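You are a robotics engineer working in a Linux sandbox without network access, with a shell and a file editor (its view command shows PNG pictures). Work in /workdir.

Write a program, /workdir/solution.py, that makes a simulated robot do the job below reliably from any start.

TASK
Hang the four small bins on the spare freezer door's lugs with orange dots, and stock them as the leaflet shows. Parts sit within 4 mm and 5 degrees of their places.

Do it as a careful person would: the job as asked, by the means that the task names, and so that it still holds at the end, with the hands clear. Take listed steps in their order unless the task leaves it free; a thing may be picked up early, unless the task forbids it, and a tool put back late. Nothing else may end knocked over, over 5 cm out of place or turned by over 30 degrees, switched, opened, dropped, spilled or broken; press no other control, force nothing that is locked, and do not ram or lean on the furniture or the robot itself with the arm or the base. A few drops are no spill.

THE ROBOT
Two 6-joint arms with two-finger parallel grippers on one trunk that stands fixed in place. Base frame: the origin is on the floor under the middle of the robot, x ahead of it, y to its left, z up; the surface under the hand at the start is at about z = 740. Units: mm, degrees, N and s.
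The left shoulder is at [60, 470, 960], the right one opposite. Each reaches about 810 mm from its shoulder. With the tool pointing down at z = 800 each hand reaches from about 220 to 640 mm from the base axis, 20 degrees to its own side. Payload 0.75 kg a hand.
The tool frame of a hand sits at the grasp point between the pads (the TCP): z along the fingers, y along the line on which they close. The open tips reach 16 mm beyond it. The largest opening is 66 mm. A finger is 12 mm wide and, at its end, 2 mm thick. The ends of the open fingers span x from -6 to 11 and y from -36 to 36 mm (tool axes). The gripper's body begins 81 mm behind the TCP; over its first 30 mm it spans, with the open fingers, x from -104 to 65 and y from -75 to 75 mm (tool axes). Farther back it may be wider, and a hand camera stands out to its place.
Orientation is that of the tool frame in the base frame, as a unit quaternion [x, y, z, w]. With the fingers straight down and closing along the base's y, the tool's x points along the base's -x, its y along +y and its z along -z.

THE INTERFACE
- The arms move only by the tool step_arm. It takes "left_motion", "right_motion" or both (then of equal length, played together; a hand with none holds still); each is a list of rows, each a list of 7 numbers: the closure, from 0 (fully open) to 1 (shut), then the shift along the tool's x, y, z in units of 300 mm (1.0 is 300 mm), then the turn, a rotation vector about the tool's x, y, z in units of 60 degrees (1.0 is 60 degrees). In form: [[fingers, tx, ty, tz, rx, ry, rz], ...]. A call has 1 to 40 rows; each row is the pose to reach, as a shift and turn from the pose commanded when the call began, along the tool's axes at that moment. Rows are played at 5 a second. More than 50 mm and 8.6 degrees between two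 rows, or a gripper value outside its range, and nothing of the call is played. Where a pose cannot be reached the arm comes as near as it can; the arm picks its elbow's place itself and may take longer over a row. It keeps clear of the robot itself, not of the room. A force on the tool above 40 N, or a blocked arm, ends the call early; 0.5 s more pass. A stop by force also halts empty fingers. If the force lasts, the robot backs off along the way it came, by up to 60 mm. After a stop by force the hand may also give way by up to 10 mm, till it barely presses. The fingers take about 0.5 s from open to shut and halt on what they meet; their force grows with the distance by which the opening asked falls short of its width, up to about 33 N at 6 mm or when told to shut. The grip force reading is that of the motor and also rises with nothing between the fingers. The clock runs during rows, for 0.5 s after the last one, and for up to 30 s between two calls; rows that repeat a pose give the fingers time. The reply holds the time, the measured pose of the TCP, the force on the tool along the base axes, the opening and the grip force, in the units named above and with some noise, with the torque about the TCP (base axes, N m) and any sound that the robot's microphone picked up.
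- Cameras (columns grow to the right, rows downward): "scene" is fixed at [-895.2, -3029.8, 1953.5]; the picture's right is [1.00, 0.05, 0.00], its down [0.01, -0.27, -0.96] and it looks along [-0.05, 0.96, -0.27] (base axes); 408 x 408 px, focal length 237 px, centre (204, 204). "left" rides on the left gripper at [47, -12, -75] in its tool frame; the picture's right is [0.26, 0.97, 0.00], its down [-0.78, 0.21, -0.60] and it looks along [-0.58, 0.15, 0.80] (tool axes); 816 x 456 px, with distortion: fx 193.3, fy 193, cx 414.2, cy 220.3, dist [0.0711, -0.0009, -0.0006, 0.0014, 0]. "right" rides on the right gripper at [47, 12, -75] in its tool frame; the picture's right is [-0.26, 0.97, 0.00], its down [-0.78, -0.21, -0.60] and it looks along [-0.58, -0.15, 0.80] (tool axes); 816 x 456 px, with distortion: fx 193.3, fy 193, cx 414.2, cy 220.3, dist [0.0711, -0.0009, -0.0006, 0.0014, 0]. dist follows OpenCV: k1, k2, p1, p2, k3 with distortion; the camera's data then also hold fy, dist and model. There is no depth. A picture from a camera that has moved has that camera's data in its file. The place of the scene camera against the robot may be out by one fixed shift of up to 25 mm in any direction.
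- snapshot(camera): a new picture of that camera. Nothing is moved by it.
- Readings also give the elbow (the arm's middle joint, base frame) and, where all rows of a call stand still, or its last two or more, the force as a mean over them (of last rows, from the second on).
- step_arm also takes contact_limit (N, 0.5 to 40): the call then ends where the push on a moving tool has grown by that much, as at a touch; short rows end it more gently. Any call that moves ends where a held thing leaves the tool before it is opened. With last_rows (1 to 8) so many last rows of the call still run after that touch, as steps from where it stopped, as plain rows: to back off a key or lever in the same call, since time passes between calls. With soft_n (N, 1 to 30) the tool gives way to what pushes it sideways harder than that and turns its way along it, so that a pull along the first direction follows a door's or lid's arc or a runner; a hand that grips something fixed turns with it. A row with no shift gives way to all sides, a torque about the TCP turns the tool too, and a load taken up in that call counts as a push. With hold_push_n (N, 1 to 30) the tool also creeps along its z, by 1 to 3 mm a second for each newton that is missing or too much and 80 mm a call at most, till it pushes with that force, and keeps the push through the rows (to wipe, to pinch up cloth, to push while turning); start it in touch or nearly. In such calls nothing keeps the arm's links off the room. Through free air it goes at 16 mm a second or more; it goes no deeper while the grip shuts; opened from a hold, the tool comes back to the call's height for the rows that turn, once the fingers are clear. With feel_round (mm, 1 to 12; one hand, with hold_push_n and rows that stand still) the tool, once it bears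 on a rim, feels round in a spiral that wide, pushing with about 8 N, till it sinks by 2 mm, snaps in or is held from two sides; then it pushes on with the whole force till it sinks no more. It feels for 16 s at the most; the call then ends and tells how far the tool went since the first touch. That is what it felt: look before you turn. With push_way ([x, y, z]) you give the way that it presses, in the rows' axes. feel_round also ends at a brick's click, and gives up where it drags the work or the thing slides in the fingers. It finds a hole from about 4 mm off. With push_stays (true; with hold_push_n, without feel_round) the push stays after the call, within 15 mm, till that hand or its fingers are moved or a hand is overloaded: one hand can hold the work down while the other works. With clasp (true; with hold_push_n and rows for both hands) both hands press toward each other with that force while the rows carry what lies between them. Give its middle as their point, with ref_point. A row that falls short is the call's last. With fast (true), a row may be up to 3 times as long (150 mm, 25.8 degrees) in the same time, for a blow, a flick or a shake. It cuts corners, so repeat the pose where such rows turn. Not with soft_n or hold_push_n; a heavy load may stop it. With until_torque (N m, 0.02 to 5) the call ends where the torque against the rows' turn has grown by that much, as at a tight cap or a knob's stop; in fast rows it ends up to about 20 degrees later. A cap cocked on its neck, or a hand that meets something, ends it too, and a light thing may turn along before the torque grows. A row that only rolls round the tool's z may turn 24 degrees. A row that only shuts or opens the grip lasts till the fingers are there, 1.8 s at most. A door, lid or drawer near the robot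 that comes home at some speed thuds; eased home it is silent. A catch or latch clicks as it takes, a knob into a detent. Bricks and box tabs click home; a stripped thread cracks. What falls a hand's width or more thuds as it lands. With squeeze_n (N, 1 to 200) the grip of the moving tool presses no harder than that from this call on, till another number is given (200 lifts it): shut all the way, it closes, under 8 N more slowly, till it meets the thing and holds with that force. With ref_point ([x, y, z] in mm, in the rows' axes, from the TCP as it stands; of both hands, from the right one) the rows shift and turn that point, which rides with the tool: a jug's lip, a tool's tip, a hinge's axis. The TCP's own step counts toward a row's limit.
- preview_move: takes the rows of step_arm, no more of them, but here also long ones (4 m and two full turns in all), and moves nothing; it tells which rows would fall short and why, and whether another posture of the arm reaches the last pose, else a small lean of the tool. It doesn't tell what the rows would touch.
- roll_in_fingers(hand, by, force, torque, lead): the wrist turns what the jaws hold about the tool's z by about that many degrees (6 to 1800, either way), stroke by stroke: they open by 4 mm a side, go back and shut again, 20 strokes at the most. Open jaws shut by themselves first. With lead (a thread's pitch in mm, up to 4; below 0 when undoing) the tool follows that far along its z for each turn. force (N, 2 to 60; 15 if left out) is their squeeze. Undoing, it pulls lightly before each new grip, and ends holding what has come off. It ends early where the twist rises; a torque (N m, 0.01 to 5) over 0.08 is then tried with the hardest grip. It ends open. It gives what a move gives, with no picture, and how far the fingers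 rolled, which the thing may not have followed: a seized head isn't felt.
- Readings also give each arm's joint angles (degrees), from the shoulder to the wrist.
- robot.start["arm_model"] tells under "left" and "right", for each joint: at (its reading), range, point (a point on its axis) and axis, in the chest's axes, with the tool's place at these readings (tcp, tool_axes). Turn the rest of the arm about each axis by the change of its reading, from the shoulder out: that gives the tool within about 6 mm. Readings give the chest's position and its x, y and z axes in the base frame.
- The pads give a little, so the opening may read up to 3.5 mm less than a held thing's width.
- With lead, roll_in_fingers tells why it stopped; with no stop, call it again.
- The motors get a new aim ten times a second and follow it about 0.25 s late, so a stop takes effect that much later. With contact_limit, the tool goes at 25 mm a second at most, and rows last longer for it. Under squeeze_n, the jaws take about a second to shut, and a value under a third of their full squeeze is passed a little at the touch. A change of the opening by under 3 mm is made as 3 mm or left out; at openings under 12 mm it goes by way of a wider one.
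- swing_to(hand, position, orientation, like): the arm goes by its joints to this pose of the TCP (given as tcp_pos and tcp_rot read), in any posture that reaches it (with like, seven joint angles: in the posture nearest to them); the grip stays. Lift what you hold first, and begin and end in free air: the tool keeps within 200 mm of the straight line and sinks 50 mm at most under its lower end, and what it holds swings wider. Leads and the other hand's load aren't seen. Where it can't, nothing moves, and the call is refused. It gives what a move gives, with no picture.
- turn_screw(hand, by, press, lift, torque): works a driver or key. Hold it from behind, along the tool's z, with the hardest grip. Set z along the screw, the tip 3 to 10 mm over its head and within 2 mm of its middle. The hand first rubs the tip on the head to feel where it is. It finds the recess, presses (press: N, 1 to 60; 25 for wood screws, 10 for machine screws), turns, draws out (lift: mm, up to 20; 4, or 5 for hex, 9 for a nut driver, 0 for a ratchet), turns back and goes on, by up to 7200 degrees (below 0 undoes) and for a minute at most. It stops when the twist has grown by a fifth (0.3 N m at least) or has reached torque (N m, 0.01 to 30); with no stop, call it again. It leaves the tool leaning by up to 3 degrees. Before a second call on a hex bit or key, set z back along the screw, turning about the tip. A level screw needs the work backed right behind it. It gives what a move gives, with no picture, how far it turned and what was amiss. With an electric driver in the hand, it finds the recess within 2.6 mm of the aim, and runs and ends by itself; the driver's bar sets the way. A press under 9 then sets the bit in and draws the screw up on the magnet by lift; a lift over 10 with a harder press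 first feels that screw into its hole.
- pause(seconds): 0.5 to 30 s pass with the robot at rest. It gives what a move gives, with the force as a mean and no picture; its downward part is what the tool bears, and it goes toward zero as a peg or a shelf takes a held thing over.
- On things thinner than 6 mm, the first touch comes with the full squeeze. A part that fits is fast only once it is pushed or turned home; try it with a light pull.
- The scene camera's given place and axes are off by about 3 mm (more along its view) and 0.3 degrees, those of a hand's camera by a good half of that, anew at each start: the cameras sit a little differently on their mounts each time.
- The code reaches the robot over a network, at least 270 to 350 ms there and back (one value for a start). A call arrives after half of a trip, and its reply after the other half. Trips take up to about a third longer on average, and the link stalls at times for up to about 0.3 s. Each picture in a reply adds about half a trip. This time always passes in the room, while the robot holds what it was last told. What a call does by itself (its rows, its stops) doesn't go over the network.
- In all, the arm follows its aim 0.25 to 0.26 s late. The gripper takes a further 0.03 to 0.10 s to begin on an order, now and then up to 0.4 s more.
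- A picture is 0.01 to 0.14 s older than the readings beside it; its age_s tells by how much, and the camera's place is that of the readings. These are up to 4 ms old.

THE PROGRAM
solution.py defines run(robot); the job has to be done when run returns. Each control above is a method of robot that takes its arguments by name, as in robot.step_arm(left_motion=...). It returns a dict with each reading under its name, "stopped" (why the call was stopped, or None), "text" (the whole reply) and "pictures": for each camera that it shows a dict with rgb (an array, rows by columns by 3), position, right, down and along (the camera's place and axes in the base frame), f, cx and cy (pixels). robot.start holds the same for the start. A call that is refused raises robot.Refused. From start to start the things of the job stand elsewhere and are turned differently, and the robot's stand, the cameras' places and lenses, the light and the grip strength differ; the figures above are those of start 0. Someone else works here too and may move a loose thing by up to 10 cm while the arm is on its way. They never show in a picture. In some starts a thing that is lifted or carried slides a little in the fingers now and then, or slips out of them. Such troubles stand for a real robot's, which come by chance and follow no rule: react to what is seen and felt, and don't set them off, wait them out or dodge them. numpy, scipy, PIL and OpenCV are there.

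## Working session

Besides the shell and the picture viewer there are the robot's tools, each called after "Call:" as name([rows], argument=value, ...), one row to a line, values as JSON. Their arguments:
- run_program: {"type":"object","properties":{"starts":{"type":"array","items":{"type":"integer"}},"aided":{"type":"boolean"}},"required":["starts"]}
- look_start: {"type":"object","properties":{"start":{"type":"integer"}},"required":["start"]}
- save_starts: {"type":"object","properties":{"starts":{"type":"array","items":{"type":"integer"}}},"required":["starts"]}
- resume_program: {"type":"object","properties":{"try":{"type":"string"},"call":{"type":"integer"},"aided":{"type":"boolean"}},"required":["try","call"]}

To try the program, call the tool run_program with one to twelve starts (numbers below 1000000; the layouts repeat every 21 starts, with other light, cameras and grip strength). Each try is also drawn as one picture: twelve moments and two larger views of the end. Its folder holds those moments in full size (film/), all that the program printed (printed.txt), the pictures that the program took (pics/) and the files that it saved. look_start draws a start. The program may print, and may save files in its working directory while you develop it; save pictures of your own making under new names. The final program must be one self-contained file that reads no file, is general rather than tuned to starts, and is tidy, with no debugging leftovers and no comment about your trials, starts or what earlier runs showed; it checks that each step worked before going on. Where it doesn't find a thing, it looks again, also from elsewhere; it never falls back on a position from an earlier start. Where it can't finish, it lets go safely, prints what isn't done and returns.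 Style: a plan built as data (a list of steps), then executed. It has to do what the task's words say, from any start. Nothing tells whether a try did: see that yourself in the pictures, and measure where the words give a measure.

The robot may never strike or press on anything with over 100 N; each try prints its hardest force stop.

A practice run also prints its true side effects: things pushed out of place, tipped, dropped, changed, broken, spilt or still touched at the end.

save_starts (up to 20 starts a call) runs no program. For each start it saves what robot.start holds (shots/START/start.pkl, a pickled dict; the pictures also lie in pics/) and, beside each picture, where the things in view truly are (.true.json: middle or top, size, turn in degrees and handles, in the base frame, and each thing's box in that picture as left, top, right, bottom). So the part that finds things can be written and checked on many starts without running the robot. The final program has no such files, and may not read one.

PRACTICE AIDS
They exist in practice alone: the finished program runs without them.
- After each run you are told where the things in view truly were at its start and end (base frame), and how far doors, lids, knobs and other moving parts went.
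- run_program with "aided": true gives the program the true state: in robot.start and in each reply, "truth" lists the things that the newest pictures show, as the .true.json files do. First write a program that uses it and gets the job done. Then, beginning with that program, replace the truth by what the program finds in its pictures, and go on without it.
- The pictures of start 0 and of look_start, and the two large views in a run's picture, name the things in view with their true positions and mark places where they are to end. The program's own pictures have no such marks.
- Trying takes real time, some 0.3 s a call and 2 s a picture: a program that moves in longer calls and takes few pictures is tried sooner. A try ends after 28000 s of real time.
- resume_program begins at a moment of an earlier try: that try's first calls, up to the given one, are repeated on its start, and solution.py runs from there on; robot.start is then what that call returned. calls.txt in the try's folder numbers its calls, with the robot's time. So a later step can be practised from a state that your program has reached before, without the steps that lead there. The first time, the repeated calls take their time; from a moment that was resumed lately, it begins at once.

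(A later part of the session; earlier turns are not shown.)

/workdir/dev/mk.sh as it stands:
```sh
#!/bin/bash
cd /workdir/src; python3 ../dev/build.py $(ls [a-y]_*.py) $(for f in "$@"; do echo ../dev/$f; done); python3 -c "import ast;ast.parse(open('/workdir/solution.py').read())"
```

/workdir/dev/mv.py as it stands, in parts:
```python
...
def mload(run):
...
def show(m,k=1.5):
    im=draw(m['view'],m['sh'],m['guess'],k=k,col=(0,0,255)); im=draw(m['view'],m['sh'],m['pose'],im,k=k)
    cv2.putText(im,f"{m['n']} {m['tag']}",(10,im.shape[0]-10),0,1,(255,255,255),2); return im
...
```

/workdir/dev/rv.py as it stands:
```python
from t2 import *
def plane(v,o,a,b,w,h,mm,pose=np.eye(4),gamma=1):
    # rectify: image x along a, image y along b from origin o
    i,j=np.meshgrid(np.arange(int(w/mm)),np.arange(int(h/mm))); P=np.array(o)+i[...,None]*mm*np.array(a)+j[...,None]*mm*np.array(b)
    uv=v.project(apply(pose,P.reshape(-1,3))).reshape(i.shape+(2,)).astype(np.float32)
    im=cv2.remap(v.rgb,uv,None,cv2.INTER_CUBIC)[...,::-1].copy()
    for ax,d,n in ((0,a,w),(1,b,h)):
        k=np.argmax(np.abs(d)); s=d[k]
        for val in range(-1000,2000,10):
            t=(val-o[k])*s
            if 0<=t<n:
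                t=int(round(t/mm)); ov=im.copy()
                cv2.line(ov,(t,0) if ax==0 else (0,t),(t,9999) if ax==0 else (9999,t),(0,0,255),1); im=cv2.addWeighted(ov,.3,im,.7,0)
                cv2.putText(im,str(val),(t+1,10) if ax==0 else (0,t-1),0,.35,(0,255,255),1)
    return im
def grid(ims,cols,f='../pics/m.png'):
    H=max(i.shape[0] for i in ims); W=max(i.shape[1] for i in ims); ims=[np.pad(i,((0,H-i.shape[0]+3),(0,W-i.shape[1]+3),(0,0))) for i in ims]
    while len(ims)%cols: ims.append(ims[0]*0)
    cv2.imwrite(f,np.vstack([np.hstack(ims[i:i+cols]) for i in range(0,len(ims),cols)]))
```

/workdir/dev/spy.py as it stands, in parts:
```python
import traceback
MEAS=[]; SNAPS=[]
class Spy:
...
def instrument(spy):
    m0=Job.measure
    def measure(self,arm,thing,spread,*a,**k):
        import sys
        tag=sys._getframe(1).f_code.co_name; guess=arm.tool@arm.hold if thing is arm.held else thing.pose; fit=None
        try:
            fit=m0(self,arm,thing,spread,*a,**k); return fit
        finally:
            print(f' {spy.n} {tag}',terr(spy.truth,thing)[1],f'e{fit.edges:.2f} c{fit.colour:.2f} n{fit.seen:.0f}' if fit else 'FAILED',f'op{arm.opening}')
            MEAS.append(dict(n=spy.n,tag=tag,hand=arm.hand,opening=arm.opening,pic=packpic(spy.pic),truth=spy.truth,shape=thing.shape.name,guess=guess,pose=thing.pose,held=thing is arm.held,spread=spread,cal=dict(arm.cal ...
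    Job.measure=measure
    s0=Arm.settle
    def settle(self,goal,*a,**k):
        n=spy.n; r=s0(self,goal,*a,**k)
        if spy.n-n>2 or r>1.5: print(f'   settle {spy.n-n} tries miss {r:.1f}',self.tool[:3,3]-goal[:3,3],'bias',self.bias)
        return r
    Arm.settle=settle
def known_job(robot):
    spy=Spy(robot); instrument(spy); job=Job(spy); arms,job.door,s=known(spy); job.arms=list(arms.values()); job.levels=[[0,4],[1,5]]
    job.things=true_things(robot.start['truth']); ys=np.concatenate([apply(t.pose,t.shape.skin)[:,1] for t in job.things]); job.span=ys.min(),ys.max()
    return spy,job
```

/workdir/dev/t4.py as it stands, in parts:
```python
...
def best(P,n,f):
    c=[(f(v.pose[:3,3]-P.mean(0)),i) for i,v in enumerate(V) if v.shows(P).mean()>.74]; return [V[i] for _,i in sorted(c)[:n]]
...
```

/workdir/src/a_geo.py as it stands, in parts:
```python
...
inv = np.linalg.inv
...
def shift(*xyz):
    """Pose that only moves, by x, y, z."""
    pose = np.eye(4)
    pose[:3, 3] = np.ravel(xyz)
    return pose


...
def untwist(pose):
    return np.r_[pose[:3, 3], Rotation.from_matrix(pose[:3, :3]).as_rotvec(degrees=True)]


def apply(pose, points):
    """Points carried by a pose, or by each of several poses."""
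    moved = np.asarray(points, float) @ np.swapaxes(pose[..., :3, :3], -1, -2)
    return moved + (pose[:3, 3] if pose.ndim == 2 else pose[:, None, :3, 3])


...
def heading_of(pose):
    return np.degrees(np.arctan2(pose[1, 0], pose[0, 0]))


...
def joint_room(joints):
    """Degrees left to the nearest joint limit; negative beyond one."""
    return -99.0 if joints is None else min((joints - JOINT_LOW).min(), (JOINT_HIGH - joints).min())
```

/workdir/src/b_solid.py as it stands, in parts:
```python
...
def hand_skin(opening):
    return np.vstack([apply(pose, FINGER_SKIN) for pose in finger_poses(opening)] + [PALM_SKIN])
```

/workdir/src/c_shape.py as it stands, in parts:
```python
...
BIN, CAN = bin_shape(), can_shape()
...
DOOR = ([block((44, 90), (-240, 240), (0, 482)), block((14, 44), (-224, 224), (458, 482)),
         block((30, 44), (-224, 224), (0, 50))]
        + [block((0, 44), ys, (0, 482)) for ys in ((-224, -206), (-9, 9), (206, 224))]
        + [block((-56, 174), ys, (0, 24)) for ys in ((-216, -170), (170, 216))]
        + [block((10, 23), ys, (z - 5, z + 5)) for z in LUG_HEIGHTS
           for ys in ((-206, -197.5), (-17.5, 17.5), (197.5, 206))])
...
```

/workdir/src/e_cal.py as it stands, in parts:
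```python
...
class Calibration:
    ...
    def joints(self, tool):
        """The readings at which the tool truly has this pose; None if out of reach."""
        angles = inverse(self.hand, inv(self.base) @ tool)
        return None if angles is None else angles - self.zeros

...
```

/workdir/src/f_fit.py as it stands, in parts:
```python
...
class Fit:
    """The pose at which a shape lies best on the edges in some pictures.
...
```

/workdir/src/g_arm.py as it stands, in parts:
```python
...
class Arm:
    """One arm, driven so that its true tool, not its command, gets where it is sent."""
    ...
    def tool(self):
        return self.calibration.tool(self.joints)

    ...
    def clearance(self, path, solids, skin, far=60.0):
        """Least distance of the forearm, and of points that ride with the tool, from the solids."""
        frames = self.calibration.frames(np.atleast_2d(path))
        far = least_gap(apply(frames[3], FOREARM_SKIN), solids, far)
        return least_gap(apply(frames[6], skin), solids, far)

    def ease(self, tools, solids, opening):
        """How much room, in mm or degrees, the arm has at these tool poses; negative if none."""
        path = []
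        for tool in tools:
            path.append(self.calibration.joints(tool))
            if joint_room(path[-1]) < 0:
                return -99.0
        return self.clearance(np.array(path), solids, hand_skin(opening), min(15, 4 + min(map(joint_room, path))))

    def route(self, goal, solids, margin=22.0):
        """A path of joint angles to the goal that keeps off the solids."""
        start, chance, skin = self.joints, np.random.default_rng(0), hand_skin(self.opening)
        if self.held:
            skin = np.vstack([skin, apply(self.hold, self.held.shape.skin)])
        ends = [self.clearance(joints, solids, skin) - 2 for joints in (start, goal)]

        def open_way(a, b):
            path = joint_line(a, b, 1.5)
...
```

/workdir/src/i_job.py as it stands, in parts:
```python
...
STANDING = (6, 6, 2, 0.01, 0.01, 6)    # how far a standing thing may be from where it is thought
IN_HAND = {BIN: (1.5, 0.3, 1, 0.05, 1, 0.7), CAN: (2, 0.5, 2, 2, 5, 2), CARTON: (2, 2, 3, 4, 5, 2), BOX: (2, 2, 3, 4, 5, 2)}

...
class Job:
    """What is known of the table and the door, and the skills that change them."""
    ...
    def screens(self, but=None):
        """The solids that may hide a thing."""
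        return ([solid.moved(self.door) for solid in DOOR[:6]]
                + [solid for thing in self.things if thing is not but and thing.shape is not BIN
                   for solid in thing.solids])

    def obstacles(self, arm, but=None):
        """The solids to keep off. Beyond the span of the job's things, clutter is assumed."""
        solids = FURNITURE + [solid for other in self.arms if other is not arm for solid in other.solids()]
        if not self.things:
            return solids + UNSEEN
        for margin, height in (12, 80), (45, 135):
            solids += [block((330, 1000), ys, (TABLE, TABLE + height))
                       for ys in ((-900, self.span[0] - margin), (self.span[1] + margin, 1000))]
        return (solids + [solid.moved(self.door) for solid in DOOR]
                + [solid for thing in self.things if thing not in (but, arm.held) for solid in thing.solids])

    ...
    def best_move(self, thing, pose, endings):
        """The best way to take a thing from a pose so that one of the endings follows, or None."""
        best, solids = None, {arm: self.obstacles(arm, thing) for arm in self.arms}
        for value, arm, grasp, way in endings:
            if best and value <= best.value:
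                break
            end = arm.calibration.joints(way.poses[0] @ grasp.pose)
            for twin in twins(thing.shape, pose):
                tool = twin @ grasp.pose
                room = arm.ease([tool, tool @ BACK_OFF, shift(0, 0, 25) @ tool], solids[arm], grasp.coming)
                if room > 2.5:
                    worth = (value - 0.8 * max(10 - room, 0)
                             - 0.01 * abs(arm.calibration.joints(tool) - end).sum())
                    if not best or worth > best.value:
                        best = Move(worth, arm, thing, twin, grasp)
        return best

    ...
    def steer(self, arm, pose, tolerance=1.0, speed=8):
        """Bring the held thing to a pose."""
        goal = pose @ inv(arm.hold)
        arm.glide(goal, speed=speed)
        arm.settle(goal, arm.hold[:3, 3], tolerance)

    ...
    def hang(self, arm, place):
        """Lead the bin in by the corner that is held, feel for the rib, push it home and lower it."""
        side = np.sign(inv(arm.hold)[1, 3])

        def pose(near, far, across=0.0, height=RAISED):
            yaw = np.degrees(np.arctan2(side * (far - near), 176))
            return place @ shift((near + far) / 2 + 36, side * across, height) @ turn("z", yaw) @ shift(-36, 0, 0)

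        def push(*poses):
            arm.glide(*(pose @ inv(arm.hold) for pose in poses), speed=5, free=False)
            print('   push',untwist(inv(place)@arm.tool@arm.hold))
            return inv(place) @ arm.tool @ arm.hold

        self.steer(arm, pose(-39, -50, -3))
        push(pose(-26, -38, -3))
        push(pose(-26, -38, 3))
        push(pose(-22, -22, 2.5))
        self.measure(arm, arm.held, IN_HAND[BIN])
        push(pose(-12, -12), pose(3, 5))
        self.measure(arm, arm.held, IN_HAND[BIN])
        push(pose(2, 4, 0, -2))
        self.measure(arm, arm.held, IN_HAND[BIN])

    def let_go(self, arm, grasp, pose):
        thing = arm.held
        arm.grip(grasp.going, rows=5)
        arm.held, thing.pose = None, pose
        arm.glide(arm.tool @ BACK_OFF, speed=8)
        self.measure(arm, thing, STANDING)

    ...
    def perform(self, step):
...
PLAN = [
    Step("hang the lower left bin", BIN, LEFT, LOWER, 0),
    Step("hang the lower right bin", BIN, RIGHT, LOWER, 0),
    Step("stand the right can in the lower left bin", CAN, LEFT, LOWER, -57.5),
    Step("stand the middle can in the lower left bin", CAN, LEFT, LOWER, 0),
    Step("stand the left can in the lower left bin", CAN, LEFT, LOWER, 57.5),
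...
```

Call:
run_program(starts=[0,3], aided=true)

```text
start 0: the program ran to its end; ended at 334 s after 124 calls; force stops 0; side effects: mini bin is still touched; picture: runs/021_start0/film.png
truly, at the start (base frame, mm): small door bin middle [397.0, 451.0, 774.0], turned -90.0 degrees; small door bin middle [397.0, 239.0, 774.0], turned -90.0 degrees; small door bin middle [503.0, 451.0, 774.0], turned -90.0 degrees; small door bin middle [503.0, 239.0, 774.0], turned -90.0 degrees; peach nectar can middle [399.0, 35.0, 793.0], turned -110.0 degrees; peach nectar can middle [399.0, -49.0, 793.0], turned -85.0 degrees; peach nectar can middle [410.0, -142.0, 793.0], turned 116.0 degrees; lemon ice carton middle [399.0, -233.0, 790.0], turned -87.0 degrees; lemon ice carton middle [475.0, -233.0, 790.0], turned 76.0 degrees; freeze pop box middle [499.0, -35.0, 793.0], turned -88.0 degrees; blue t-shirt middle [490.0, -495.0, 779.0], its own corners (two of the hem, then the upper outer ends) [[409.0, -490.0, 746.0], [485.0, -472.0, 745.0], [506.0, -593.0, 745.0], [429.0, -422.0, 747.0]], the middle of its top edge [582.0, -548.0, 746.0], 17% lying open; white tub middle [481.0, -505.0, 777.0], turned -90.0 degrees
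truly, at the end (base frame, mm): small door bin middle [601.0, 11.0, 1069.0], turned -91.0 degrees; small door bin middle [627.0, 7.0, 867.0], turned -90.0 degrees; small door bin middle [627.0, 222.0, 1002.0], turned -90.0 degrees; small door bin middle [628.0, 221.0, 822.0], turned -90.0 degrees; peach nectar can middle [399.0, 35.0, 793.0], turned -110.0 degrees; peach nectar can middle [399.0, -49.0, 793.0], turned -85.0 degrees; peach nectar can middle [410.0, -142.0, 793.0], turned 116.0 degrees; lemon ice carton middle [399.0, -233.0, 790.0], turned -87.0 degrees; lemon ice carton middle [475.0, -233.0, 790.0], turned 76.0 degrees; freeze pop box middle [499.0, -35.0, 793.0], turned -88.0 degrees; spare freezer door middle [685.0, 116.0, 981.0], turned -90.0 degrees; blue t-shirt middle [490.0, -495.0, 779.0], its own corners (two of the hem, then the upper outer ends) [[409.0, -490.0, 746.0], [485.0, -472.0, 745.0], [506.0, -593.0, 745.0], [429.0, -422.0, 747.0]], the middle of its top edge [582.0, -548.0, 746.0], 17% lying open; stock tray middle [451.0, -105.0, 747.0], turned -90.0 degrees; white tub middle [481.0, -505.0, 777.0], turned -90.0 degrees
tilt0/0 err[ 1.   0.9 -0.8] dyaw0.2 tilt0.0 e0.80 c0.81 n64 op2.2
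 66 pick true[502. 448. 796.] yaw0 tilt1/3 err[ 0.9  0.2 -1.9] dyaw0.1 tilt1.4 e0.73 c0.80 n64 op2.2
 72 carry true[ 574.  223. 1021.] yaw0 tilt3/5 err[ 0.7  0.5 -1.4] dyaw0.6 tilt0.9 e0.86 c0.81 n64 op2.2
   push [-31.9   2.4  23.8  -0.1  -0.1   4.1]
   push [-32.3  -2.1  22.4  -0.    0.3   4.5]
   push [-20.4  -0.6  22.3  -0.1  -0.    0.3]
 79 hang true[ 606.  222. 1025.] yaw0 tilt2/4 err[ 1.2  0.5 -2. ] dyaw0.2 tilt0.2 e0.82 c0.75 n64 op2.2
   push [ 2.3 -0.8 19.6 -0.2  0.3 -0.6]
 81 hang true[ 627.  222. 1022.] yaw0 tilt2/6 err[ 1.5  0.4 -1.5] dyaw0.2 tilt0.2 e0.71 c0.56 n64 op2.2
   push [ 1.6 -0.5  1.4 -0.2 -0.  -0.3]
 83 hang true[ 627.  222. 1005.] yaw0 tilt2/7 err[ 1.3  0.9 -2.9] dyaw0.1 tilt0.4 e0.72 c0.66 n63 op2.2
 86 let_go true[ 627.  222. 1002.] yaw0 tilt2/3 err[-0.4  0.  -1.2] dyaw-0.2 tilt0.0 e0.59 c0.87 n144 op12.2
hang the upper right bin t236
 89 pick true[397. 451. 774.] yaw0 tilt0/0 err[ 0.6 -0.3 -0.9] dyaw-0.1 tilt0.0 e0.78 c0.89 n133 op24.4
 95 pick true[397. 450. 774.] yaw0 tilt0/0 err[ 0.3  0.7 -0.8] dyaw0.5 tilt0.0 e0.81 c0.82 n66 op2.2
 97 pick true[395. 450. 796.] yaw0 tilt1/3 err[ 0.7 -0.1 -1.6] dyaw0.0 tilt1.0 e0.78 c0.82 n64 op2.2
 99 carry true[448. 239. 803.] yaw0 tilt1/1 err[ 0.9  0.6 -0.6] dyaw0.1 tilt0.3 e0.80 c0.69 n64 op2.2
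 105 let_go true[450. 239. 774.] yaw0 tilt0/0 err[ 0.5 -0.5 -0.9] dyaw-0.4 tilt0.0 e0.80 c0.81 n130 op12.2
 108 pick true[450. 239. 774.] yaw0 tilt0/0 err[ 1.  -0.2 -0.6] dyaw-0.3 tilt0.0 e0.78 c0.90 n143 op24.4
   settle 0 tries miss 1.8 [-1.7 -0.1 -1.7] bias [ 0.1 -0.1  0.   0.1  0.  -0. ]
 113 pick true[450. 238. 774.] yaw0 tilt0/0 err[ 0.8  0.8 -0.9] dyaw-0.5 tilt0.0 e0.78 c0.85 n96 op2.2
 115 pick true[448. 240. 793.] yaw-1 tilt2/6 err[ 1.4  0.4 -1. ] dyaw-0.0 tilt1.4 e0.80 c0.84 n94 op2.2
 118 carry true[ 578.    9. 1064.] yaw0 tilt1/3 err[ 0.9  0.3 -1.8] dyaw0.3 tilt0.3 e0.76 c0.73 n92 op2.2
   push [-34.    1.4  20.3   0.3   0.4  -4. ]
   push [-32.8   4.4  24.4  -0.1  -0.5  -4.2]
   push [-25.3   2.7  20.6   0.3   0.4  -0.3]
 124 hang true[ 601.   11. 1069.] yaw-1 tilt1/4 err[ 0.6  0.1 -1.9] dyaw0.6 tilt0.4 e0.78 c0.78 n86 op2.2
d) for pose in poses), speed=5, free=False)
    ~~~~~~~~~^^^^^^^^^^^^^^^^^^^^^^^^^^^^^^^^^^^^^^^^^^^^^^^^^^^^^^^^^^^^^^^^
  File "solution.py", line 845, in glide
    raise Trouble(f"the {self.hand} arm cannot go straight to its goal")
<run_path>.Trouble: the left arm cannot go straight to its goal

start 3: the program ran to its end; ended at 147 s after 56 calls; force stops 0; side effects: mini bin is still touched; picture: runs/021_start3/film.png
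truly, at the start (base frame, mm): small door bin middle [397.0, 451.0, 774.0], turned -90.0 degrees; small door bin middle [397.0, 239.0, 774.0], turned -90.0 degrees; small door bin middle [503.0, 451.0, 774.0], turned -90.0 degrees; small door bin middle [503.0, 239.0, 774.0], turned -90.0 degrees; peach nectar can middle [416.0, 29.0, 793.0], turned 111.0 degrees; peach nectar can middle [391.0, -63.0, 793.0], turned -84.0 degrees; peach nectar can middle [376.0, -161.0, 793.0], turned -92.0 degrees; lemon ice carton middle [395.0, -247.0, 790.0], turned -86.0 degrees; lemon ice carton middle [488.0, -201.0, 790.0], turned 5.0 degrees; freeze pop box middle [491.0, -46.0, 793.0], turned -87.0 degrees; blue t-shirt middle [490.0, -495.0, 779.0], its own corners (two of the hem, then the upper outer ends) [[409.0, -490.0, 746.0], [485.0, -472.0, 745.0], [506.0, -593.0, 745.0], [429.0, -422.0, 747.0]], the middle of its top edge [582.0, -548.0, 746.0], 17% lying open; white tub middle [481.0, -505.0, 777.0], turned -90.0 degrees
truly, at the end (base frame, mm): small door bin middle [397.0, 451.0, 774.0], turned -90.0 degrees; small door bin middle [628.0, 7.0, 869.0], turned -90.0 degrees; small door bin middle [503.0, 451.0, 774.0], turned -90.0 degrees; small door bin middle [628.0, 221.0, 822.0], turned -90.0 degrees; peach nectar can middle [416.0, 29.0, 793.0], turned 111.0 degrees; peach nectar can middle [391.0, -63.0, 793.0], turned -84.0 degrees; peach nectar can middle [376.0, -161.0, 793.0], turned -92.0 degrees; lemon ice carton middle [395.0, -247.0, 790.0], turned -86.0 degrees; lemon ice carton middle [488.0, -201.0, 790.0], turned 5.0 degrees; freeze pop box middle [491.0, -46.0, 793.0], turned -87.0 degrees; spare freezer door middle [685.0, 116.0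, 981.0], turned -90.0 degrees; stock tray middle [445.0, -118.0, 747.0], turned -89.0 degrees; bin tray middle [451.0, 345.0, 747.0], turned -90.0 degrees; blue t-shirt middle [490.0, -495.0, 779.0], its own corners (two of the hem, then the upper outer ends) [[409.0, -490.0, 746.0], [485.0, -472.0, 745.0], [506.0, -593.0, 745.0], [429.0, -422.0, 747.0]], the middle of its top edge [582.0, -548.0, 746.0], 17% lying open; white tub middle [481.0, -505.0, 777.0], turned -90.0 degrees
 yaw0 tilt0/0 err[ 0.6 -0.4 -1. ] dyaw0.2 tilt0.0 e0.80 c0.88 n126 op24.5
   settle 0 tries miss 1.7 [-1.6  0.1  2.1] bias [-0.1  0.1 -0.   0.  -0.  -0. ]
   settle 5 tries miss 1.0 [ 0.  -0.8  0.5] bias [-0.1  0.   0.2 -0.1 -0.1  0.1]
 12 pick true[503. 238. 774.] yaw0 tilt0/0 err[-0.1 -0.6 -0.8] dyaw0.4 tilt0.0 e0.83 c0.70 n56 op2.5
 14 pick true[501. 238. 794.] yaw0 tilt1/5 err[ 0.7 -0.6 -0.2] dyaw0.5 tilt1.1 e0.77 c0.80 n56 op2.5
 16 carry true[578. 226. 843.] yaw0 tilt1/1 err[-0.  -0.2 -1.1] dyaw0.5 tilt0.1 e0.71 c0.80 n57 op2.5
   settle 3 tries miss 0.9 [-0.5 -0.3  1.3] bias [ 0.1 -0.   0.3 -0.1 -0.2 -0.1]
   push [-33.5  -0.1  20.5   0.1   0.3   3.6]
   push [-32.1  -3.2  19.8   0.1   0.1   4. ]
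   push [-23.3  -0.7  17.5   0.2   0.4   0.2]
 24 hang true[604. 222. 839.] yaw0 tilt1/2 err[ 0.2  0.2 -0.3] dyaw0.3 tilt0.1 e0.70 c0.80 n58 op2.5
   push [ 1.3 -1.4 18.1  0.1  0.6 -0.8]
 26 hang true[627. 221. 840.] yaw0 tilt2/3 err[ 0.3  0.9 -0.9] dyaw0.2 tilt0.5 e0.59 c0.60 n46 op2.5
   push [ 2.5 -1.6 -0.3 -0.3 -0.3 -0.5]
 28 hang true[628. 221. 822.] yaw0 tilt1/1 err[ 0.1  0.9 -1.3] dyaw0.5 tilt0.5 e0.48 c0.78 n54 op2.6
 31 let_go true[628. 221. 822.] yaw0 tilt0/0 err[-0.5 -0.5 -0.2] dyaw-0.2 tilt0.0 e0.73 c0.88 n122 op12.6
hang the lower right bin t67
 34 pick true[397. 239. 774.] yaw0 tilt0/0 err[ 0.7 -0.5 -1. ] dyaw-0.1 tilt0.0 e0.84 c0.82 n141 op23.6
 40 pick true[398. 239. 774.] yaw0 tilt0/1 err[ 1.  -0.5 -0.8] dyaw-0.4 tilt0.0 e0.64 c0.83 n92 op2.5
 42 pick true[399. 241. 797.] yaw0 tilt1/3 err[ 0.5 -0.8 -0.3] dyaw0.2 tilt1.5 e0.67 c0.81 n92 op2.5
 47 carry true[576.  10. 887.] yaw0 tilt1/2 err[-0.3  0.3  0.1] dyaw0.1 tilt0.1 e0.66 c0.85 n92 op2.5
   push [-31.1   0.4  20.1   0.5  -0.   -4. ]
   push [-32.6   3.3  20.9  -0.2  -0.2  -4.1]
   push [-23.9   2.   23.3   0.3  -0.1  -0.3]
 52 hang true[603.  11. 890.] yaw-1 tilt1/1 err[ 0.2 -0.3 -0.7] dyaw0.5 tilt0.3 e0.55 c0.85 n86 op2.5
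   push [ 1.1 -0.7 22.1  0.4  0.3  0.3]
 54 hang true[628.   8. 888.] yaw0 tilt1/2 err[-0.9 -0.1  0. ] dyaw0.6 tilt0.7 e0.48 c0.70 n92 op2.5
   push [ 0.9 -1.1  0.2  0.3 -0.1  0.6]
 56 hang true[628.   7. 869.] yaw0 tilt1/3 err[-0.1  0.6 -2.5] dyaw0.5 tilt0.3 FAILED op2.5
~~~~^^^^^^^^^^^^^^^^^^^^^^^^^^^^^
  File "solution.py", line 1370, in measure
    fit=m0(self,arm,thing,spread,*a,**k); return fit
  File "solution.py", line 1117, in measure
    raise Trouble(f"the {thing.shape.name} is not where it should be")
<run_path>.Trouble: the bin is not where it should be
```

```bash
cd /workdir/dev; python3 - <<'E'
from mv import *
A={m['n']:m for m in mload('021_start3')}; B={m['n']:m for m in mload('021_start0')}
grid([show(m,1) for m in (A[56],A[31],B[86],B[124])],2)
E
grep -c . ../runs/021_start0/printed.txt; head -32 ../runs/021_start0/printed.txt | cut -c1-130
```

```text
66
hang the lower left bin t0
 4 pick true[503. 239. 774.] yaw0 tilt0/0 err[ 0.8  0.4 -0.9] dyaw0.0 tilt0.0 e0.77 c0.79 n132 op24.1
   settle 0 tries miss 1.7 [-1.2 -0.9  2.5] bias [-0.   0.1 -0.1  0.2  0.1 -0.1]
 8 pick true[503. 238. 774.] yaw0 tilt0/0 err[ 0.3  1.4 -0.8] dyaw0.1 tilt0.0 e0.77 c0.79 n65 op2.2
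 10 pick true[502. 237. 794.] yaw0 tilt1/4 err[ 0.1  1.1 -0.4] dyaw0.2 tilt1.2 e0.80 c0.82 n63 op2.2
 12 carry true[575. 223. 842.] yaw0 tilt0/1 err[ 0.4  0.5 -1. ] dyaw0.4 tilt0.5 e0.77 c0.73 n64 op2.2
   push [-30.2  -0.6  21.6  -0.   -0.3   3.7]
   push [-30.8  -2.4  20.8   0.   -0.2   4.4]
   push [-20.7  -0.7  20.4  -0.1  -0.4   0.4]
 18 hang true[606. 221. 842.] yaw0 tilt0/1 err[ 0.7  1.5 -1.1] dyaw0.4 tilt0.7 e0.82 c0.72 n64 op2.2
   push [ 1.6 -0.7 20.3 -0.3  0.2 -0.1]
 20 hang true[628. 222. 843.] yaw0 tilt1/2 err[ 0.2  0.7 -1.6] dyaw0.3 tilt0.4 e0.64 c0.55 n63 op2.2
   push [ 2.3 -0.4 -0.1 -0.  -0.  -0.5]
 22 hang true[628. 221. 822.] yaw0 tilt1/1 err[ 0.6  1.6 -0.2] dyaw-0.0 tilt1.1 e0.65 c0.69 n62 op2.2
 25 let_go true[628. 221. 822.] yaw0 tilt0/0 err[-0.1  0.6 -0.9] dyaw-0.3 tilt0.0 e0.64 c0.90 n128 op12.6
hang the lower right bin t56
 28 pick true[397. 239. 774.] yaw0 tilt0/0 err[ 0.8  0.3 -0.8] dyaw-0.2 tilt0.0 e0.78 c0.88 n140 op24.4
   settle 1 tries miss 1.9 [-1.7  0.9 -0.1] bias [ 0.1 -0.1  0.  -0.  -0.1 -0.1]
   settle 6 tries miss 1.6 [1.  0.3 1.2] bias [ 0.  -0.   0.   0.2  0.  -0.2]
 38 pick true[397. 240. 774.] yaw0 tilt0/0 err[ 0.4  0.  -0.6] dyaw-0.4 tilt0.0 e0.72 c0.83 n96 op2.2
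 40 pick true[396. 239. 798.] yaw0 tilt1/2 err[ 0.2  0.8 -0.4] dyaw-0.5 tilt1.1 e0.70 c0.83 n96 op2.2
 42 carry true[577.   8. 883.] yaw1 tilt5/7 err[1.8 1.4 2. ] dyaw-0.1 tilt0.3 e0.62 c0.80 n96 op2.2
   push [-32.6  -1.   21.7  -0.3   0.3  -3.9]
   push [-31.3   4.6  22.1   0.   -0.1  -3.9]
   push [-21.8   2.9  19.7   0.   -0.1  -0.3]
 48 hang true[603.  10. 884.] yaw0 tilt5/6 err[2.3 1.5 1.7] dyaw-0.3 tilt0.1 e0.58 c0.85 n88 op2.2
   push [ 1.5 -0.3 18.1  0.3  0.2  0.6]
 50 hang true[626.   7. 883.] yaw0 tilt5/8 err[2.5 1.6 1.7] dyaw0.2 tilt0.5 e0.54 c0.70 n82 op2.2
   push [ 2.2  0.1  4.1  0.2 -0.2  0.6]
 52 hang true[626.   7. 870.] yaw0 tilt4/8 err[1.4 1.7 0.4] dyaw0.6 tilt1.1 e0.52 c0.82 n82 op2.2
 55 let_go true[627.   7. 867.] yaw0 tilt2/3 err[-0.1  0.7 -1.7] dyaw-0.1 tilt0.0 e0.68 c0.84 n112 op12.2
hang the upper left bin t132
```

View /workdir/pics/m.png

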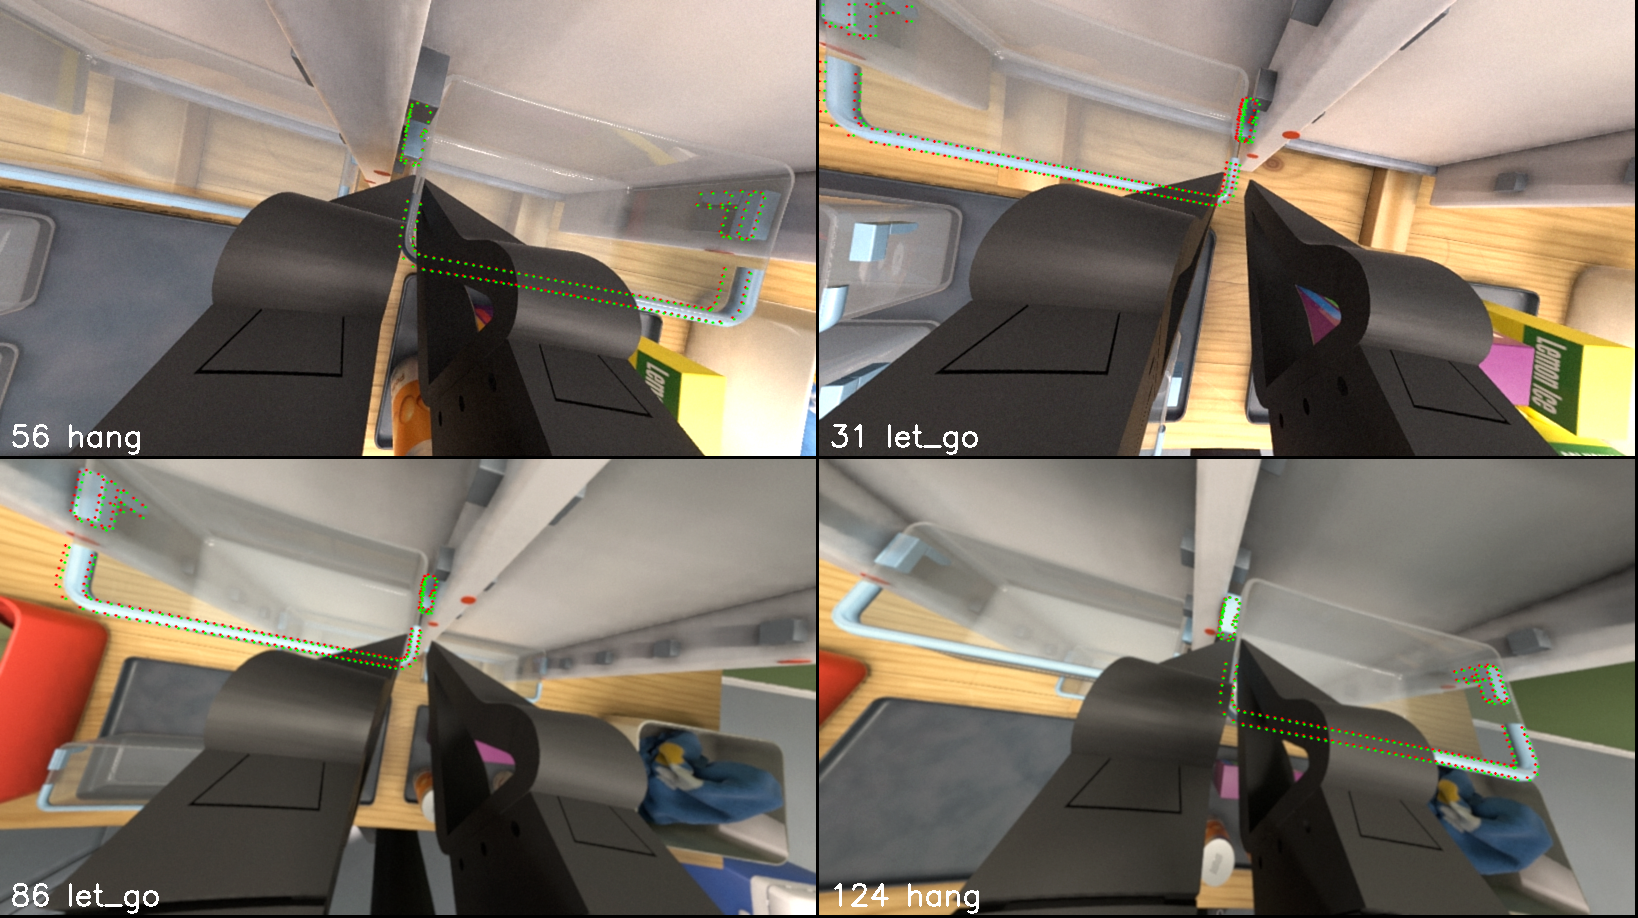

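```bash
cd /workdir/dev; cat > q.py <<'E'
from mv import *
np.set_printoptions(precision=1)
for run in ('021_start0','021_start3'):
  for m in mload(run):
    if not m['held'] or m['tag']=='hang': continue
    v=m['view']; r=m['true'].raw; out=f"{m['n']:3} {m['tag']:5} true {r['tilt']}/{r['foot_top_z'][1]-r['foot_top_z'][0]-60:.0f}"
    for sp in ((1.5,.3,1,.05,4,.7),(3,.3,3,.05,6,.7),(3,.3,3,1,6,.7)):
        g=m['guess']; f=Fit(BIN,g,[v],sp,m['screens'],g@shift(apply(inv(g),v.tool[:3,3])))
        out+=f" | {apply(f.pose,[0,0,30])-r['centre']} {untwist(f.pose)[3:5]} e{f.edges:.2f} d{f.doubt[4]:.1f}"
    print(out)
E
python3 q.py
```

```text
 10 pick  true 1/4 | [ 0.3  1.3 -0.2] [-1.  -0.3] e0.80 d1.3 | [ 0.3  1.3 -0. ] [-1.  -0.2] e0.78 d1.5 | [ 0.1  1.1 -0.4] [-1.3  0.2] e0.80 d1.7
 12 carry true 0/1 | [ 0.9  0.8 -0.6] [-0.1 -1.9] e0.77 d1.6 | [ 1.2  0.8 -0.9] [-0.1 -3.1] e0.80 d2.0 | [ 0.9  0.5 -1.7] [-0.8 -2.5] e0.80 d2.1
 40 pick  true 1/2 | [ 0.3  0.9 -0.5] [ 1.  -0.3] e0.70 d0.2 | [ 0.3  0.9 -0.5] [ 1.  -0.3] e0.70 d0.2 | [ 0.4  0.7 -1.1] [ 0.6 -0.1] e0.70 d0.2
 42 carry true 5/7 | [0.1 1.4 0.1] [0.1 4.4] e0.69 d0.2 | [0.1 1.4 0. ] [0.1 4.4] e0.69 d0.2 | [0.  1.6 0.7] [0.5 4.2] e0.73 d0.2
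 66 pick  true 1/3 | [ 1.   0.4 -1.6] [-1.3  0.1] e0.75 d1.2 | [ 0.9  0.4 -1.5] [-1.3  0.6] e0.73 d1.5 | [ 0.8  0.3 -1.6] [-1.4  0.7] e0.73 d1.7
 72 carry true 3/5 | [ 0.5  0.6 -1.2] [-0.2  1.3] e0.86 d1.2 | [ 0.5  0.6 -1.3] [-0.2  1.2] e0.86 d1.5 | [ 0.5  0.5 -1.4] [-0.3  1.3] e0.86 d1.6
 97 pick  true 1/3 | [ 1.1  0.2 -1.3] [-0.9 -1. ] e0.74 d1.2 | [ 1.2  0.2 -1.4] [-0.9 -1.3] e0.73 d1.5 | [ 0.7 -0.1 -2.3] [-1.6 -0.6] e0.75 d1.6
 99 carry true 1/1 | [ 1.   0.8 -0.3] [0.1 0. ] e0.78 d1.3 | [ 1.1  0.8 -0.4] [ 0.1 -0.2] e0.78 d1.6 | [ 0.9  0.6 -0.8] [-0.3  0.1] e0.80 d1.7
115 pick  true 2/6 | [ 1.4  0.5 -0.8] [ 1.5 -0.1] e0.78 d0.2 | [ 1.4  0.5 -0.8] [ 1.5 -0.2] e0.78 d0.2 | [ 1.2  0.7 -0.3] [ 1.8 -0.2] e0.78 d0.3
118 carry true 1/3 | [ 1.   0.4 -1.7] [0.3 0.1] e0.75 d0.3 | [ 1.   0.4 -1.7] [0.3 0.1] e0.76 d0.3 | [ 0.9  0.8 -0.4] [ 1.1 -0.1] e0.80 d0.3
 14 pick  true 1/5 | [ 0.8 -0.6  0. ] [-1.1 -0.2] e0.79 d1.2 | [ 0.9 -0.6 -0.1] [-1.1 -0.7] e0.75 d1.5 | [ 0.7 -0.7 -0.4] [-1.4 -0.2] e0.76 d1.7
 16 carry true 1/1 | [ 0.2 -0.1 -1.2] [ 0.  -0.7] e0.74 d1.5 | [ 0.4 -0.1 -1.5] [ 0.  -1.2] e0.74 d2.1 | [ 0.2 -0.3 -1.9] [-0.3 -0.8] e0.73 d2.1
 42 pick  true 1/3 | [ 0.6 -0.8 -0.4] [ 1.3 -0.8] e0.67 d0.2 | [ 0.5 -0.8 -0.3] [ 1.3 -0.8] e0.66 d0.2 | [ 0.7 -1.  -1. ] [ 0.9 -0.6] e0.67 d0.2
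 47 carry true 1/2 | [-0.3  0.3  0. ] [0.  0.1] e0.69 d0.2 | [-0.3  0.3  0. ] [0.  0.1] e0.67 d0.2 | [-0.3  0.3 -0.1] [-0.1  0.2] e0.66 d0.2
```

```bash
cd /workdir; python3 - <<'E'
p='src/g_arm.py'; t=open(p).read()
a=t.index("    def ease("); b=t.index("    def route(")
t=t[:a]+'''    def ease(self, tools, solids, opening, least):
        """The room (mm) that the hand has at these poses, less for joints near their limits."""
        path = []
        for tool in tools:
            path.append(self.calibration.joints(tool))
            if joint_room(path[-1]) < min(least, 0):
                return -np.inf
        room = self.clearance(np.array(path), solids, hand_skin(opening), 15)
        return room - 0.5 * max(14 - min(map(joint_room, path)), 0) if room > least else -np.inf

'''+t[b:]
open(p,'w').write(t)
p='src/i_job.py'; t=open(p).read()
t=t.replace('''solids, opening)
                if room > (-3 if arm.held else 0) and room - way.cost > best[0]:''','''solids, opening, -3 if arm.held else 0)
                if room - way.cost > best[0]:''')
t=t.replace("solids[arm], grasp.coming)\n                if room > 2.5:","solids[arm], grasp.coming, 2.5)\n                if room > -np.inf:")
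t=t.replace("BIN: (1.5, 0.3, 1, 0.05, 1, 0.7)","BIN: (1.5, 0.3, 1, 0.05, 4, 0.7)")
t=t.replace("for solid in DOOR[:6]]","for solid in DOOR]")
a=t.index("        self.steer(arm, pose(-39"); b=t.index("    def let_go(")
t=t[:a]+'''        self.steer(arm, pose(-39, -50, -3))
        push(pose(-26, -38, -3), pose(-26, -38, 3))
        push(pose(-20, -20, 2))
        push(pose(-10, -10), pose(3, 4))
        push(pose(2, 3, 0, -2))

'''+t[b:]
open(p,'w').write(t)
p='dev/spy.py'; t=open(p).read()
t=t.replace("import traceback\n","import traceback,builtins\nLOGF=open('log.txt','w')\ndef print(*a): builtins.print(*a,file=LOGF,flush=True)\n")
t=t.replace("    Arm.settle=settle\n","""    Arm.settle=settle
    p0=Job.pick
    def pick(self,m,*a,**k):
        g=m.grasp.pose; print(f'  move {m.arm.hand} v{m.value:.1f} from{m.pose[:2,3].round()} hd{heading_of(m.pose):.0f} tcp{g[:3,3].round()} z{g[:3,2].round(2)} x{g[:3,0].round(1)}'); return p0(self,m,*a,**k)
    Job.pick=pick
""")
open(p,'w').write(t)
E
cd dev; cat > ex8.py <<'E'
def run(robot):
    spy,job=known_job(robot)
    try:
        for step in PLAN:
            print(step.words,f't{spy.t:.0f}'); job.perform(step)
    except Exception: builtins.print(step.words,traceback.format_exc()[-200:]); print(traceback.format_exc())
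    pickle.dump(MEAS,open('meas.pkl','wb'))
E
python3 p1.py 0 | cut -c1-150; ./mk.sh base.py spy.py ex8.py
```

```text
start 0 10
bin  l v-0.4 from[503. 239.] hd0 tcp[-17. -87.  58.] z[ 0.6  0.  -0.8] x[0.8 0.  0.6] | room0.5 tilt0 hd0 [  37   49   60  -29   46 -126] 0.4s
bin  l v-5.9 from[397. 239.] hd0 tcp[-17.  87.  58.] z[ 0.6  0.  -0.8] x[0.8 0.  0.6] | room-0.2 tilt0 hd0 [  41   53   43  -26   58 -131] 0.3s
can  l v10.3 from[399.  35.] hd-110 tcp[-5.  0. 88.] z[ 0.8  0.  -0.6] x[-0.6  0.  -0.8] | room12.7 tilt0 hd-50 [ 21  40  79  56  26 -72] 3.8s
can  l v2.3 from[399. -49.] hd-75 tcp[-7.  0. 86.] z[ 0.9  0.  -0.3] x[-0.3  0.  -0.9] | room4.6 tilt0 hd-40 [  16   37   99  135   32 -148] 2.9s
can  l v-2.3 from[ 410. -142.] hd-34 tcp[ -3.   0. 101.] z[ 0.6  0.  -0.8] x[-0.8  0.  -0.6] | room2.5 tilt0 hd50 [ 31  51  50 -41  76  90] 1.7s
carton  r v-6.8 from[ 475. -233.] hd-14 tcp[-2. 13. 96.] z[ 0.1  0.3 -0.9] x[ 0.1 -0.9 -0.3] | room6.2 tilt23 hd0 [ 41  55  33  -5  55 -53] 8.5s
carton  r v-10.0 from[ 399. -233.] hd-177 tcp[ -2. -15.  95.] z[ 0.1  0.7 -0.7] x[ 0.1 -0.7 -0.7] | room4.2 tilt22 hd0 [ 38  60  30  29  44 -77] 4.5s
bin  l v-7.1 from[397. 451.] hd0 tcp[-13. -87.  63.] z[ 0.7  0.  -0.7] x[-0.7  0.  -0.7] | room0.4 tilt0 hd0 [ 39  38  49 -31  59  47] 0.2s
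bin RELAY l v11.7 from[503. 451.] hd0 tcp[-18. -87.  61.] z[ 0.7  0.  -0.7] x[0.7 0.  0.7] | room15.0 tilt0 hd0 [ 54  32 110 -80  36 -58] 0.3s
bin  l v-4.6 from[450. 239.] hd0 tcp[-19.  87.  64.] z[ 0.9  0.  -0.5] x[0.5 0.  0.9] | room2.1 tilt0 hd0 [  45   38   49  -49   55 -120] 0.0s
box  l v5.1 from[499. -35.] hd2 tcp[-2.  4. 99.] z[ 0.1 -0.3 -0.9] x[-0.1 -0.9  0.3] | room14.2 tilt19 hd0 [ 21  26  56  10  65 104] 1.5s
```

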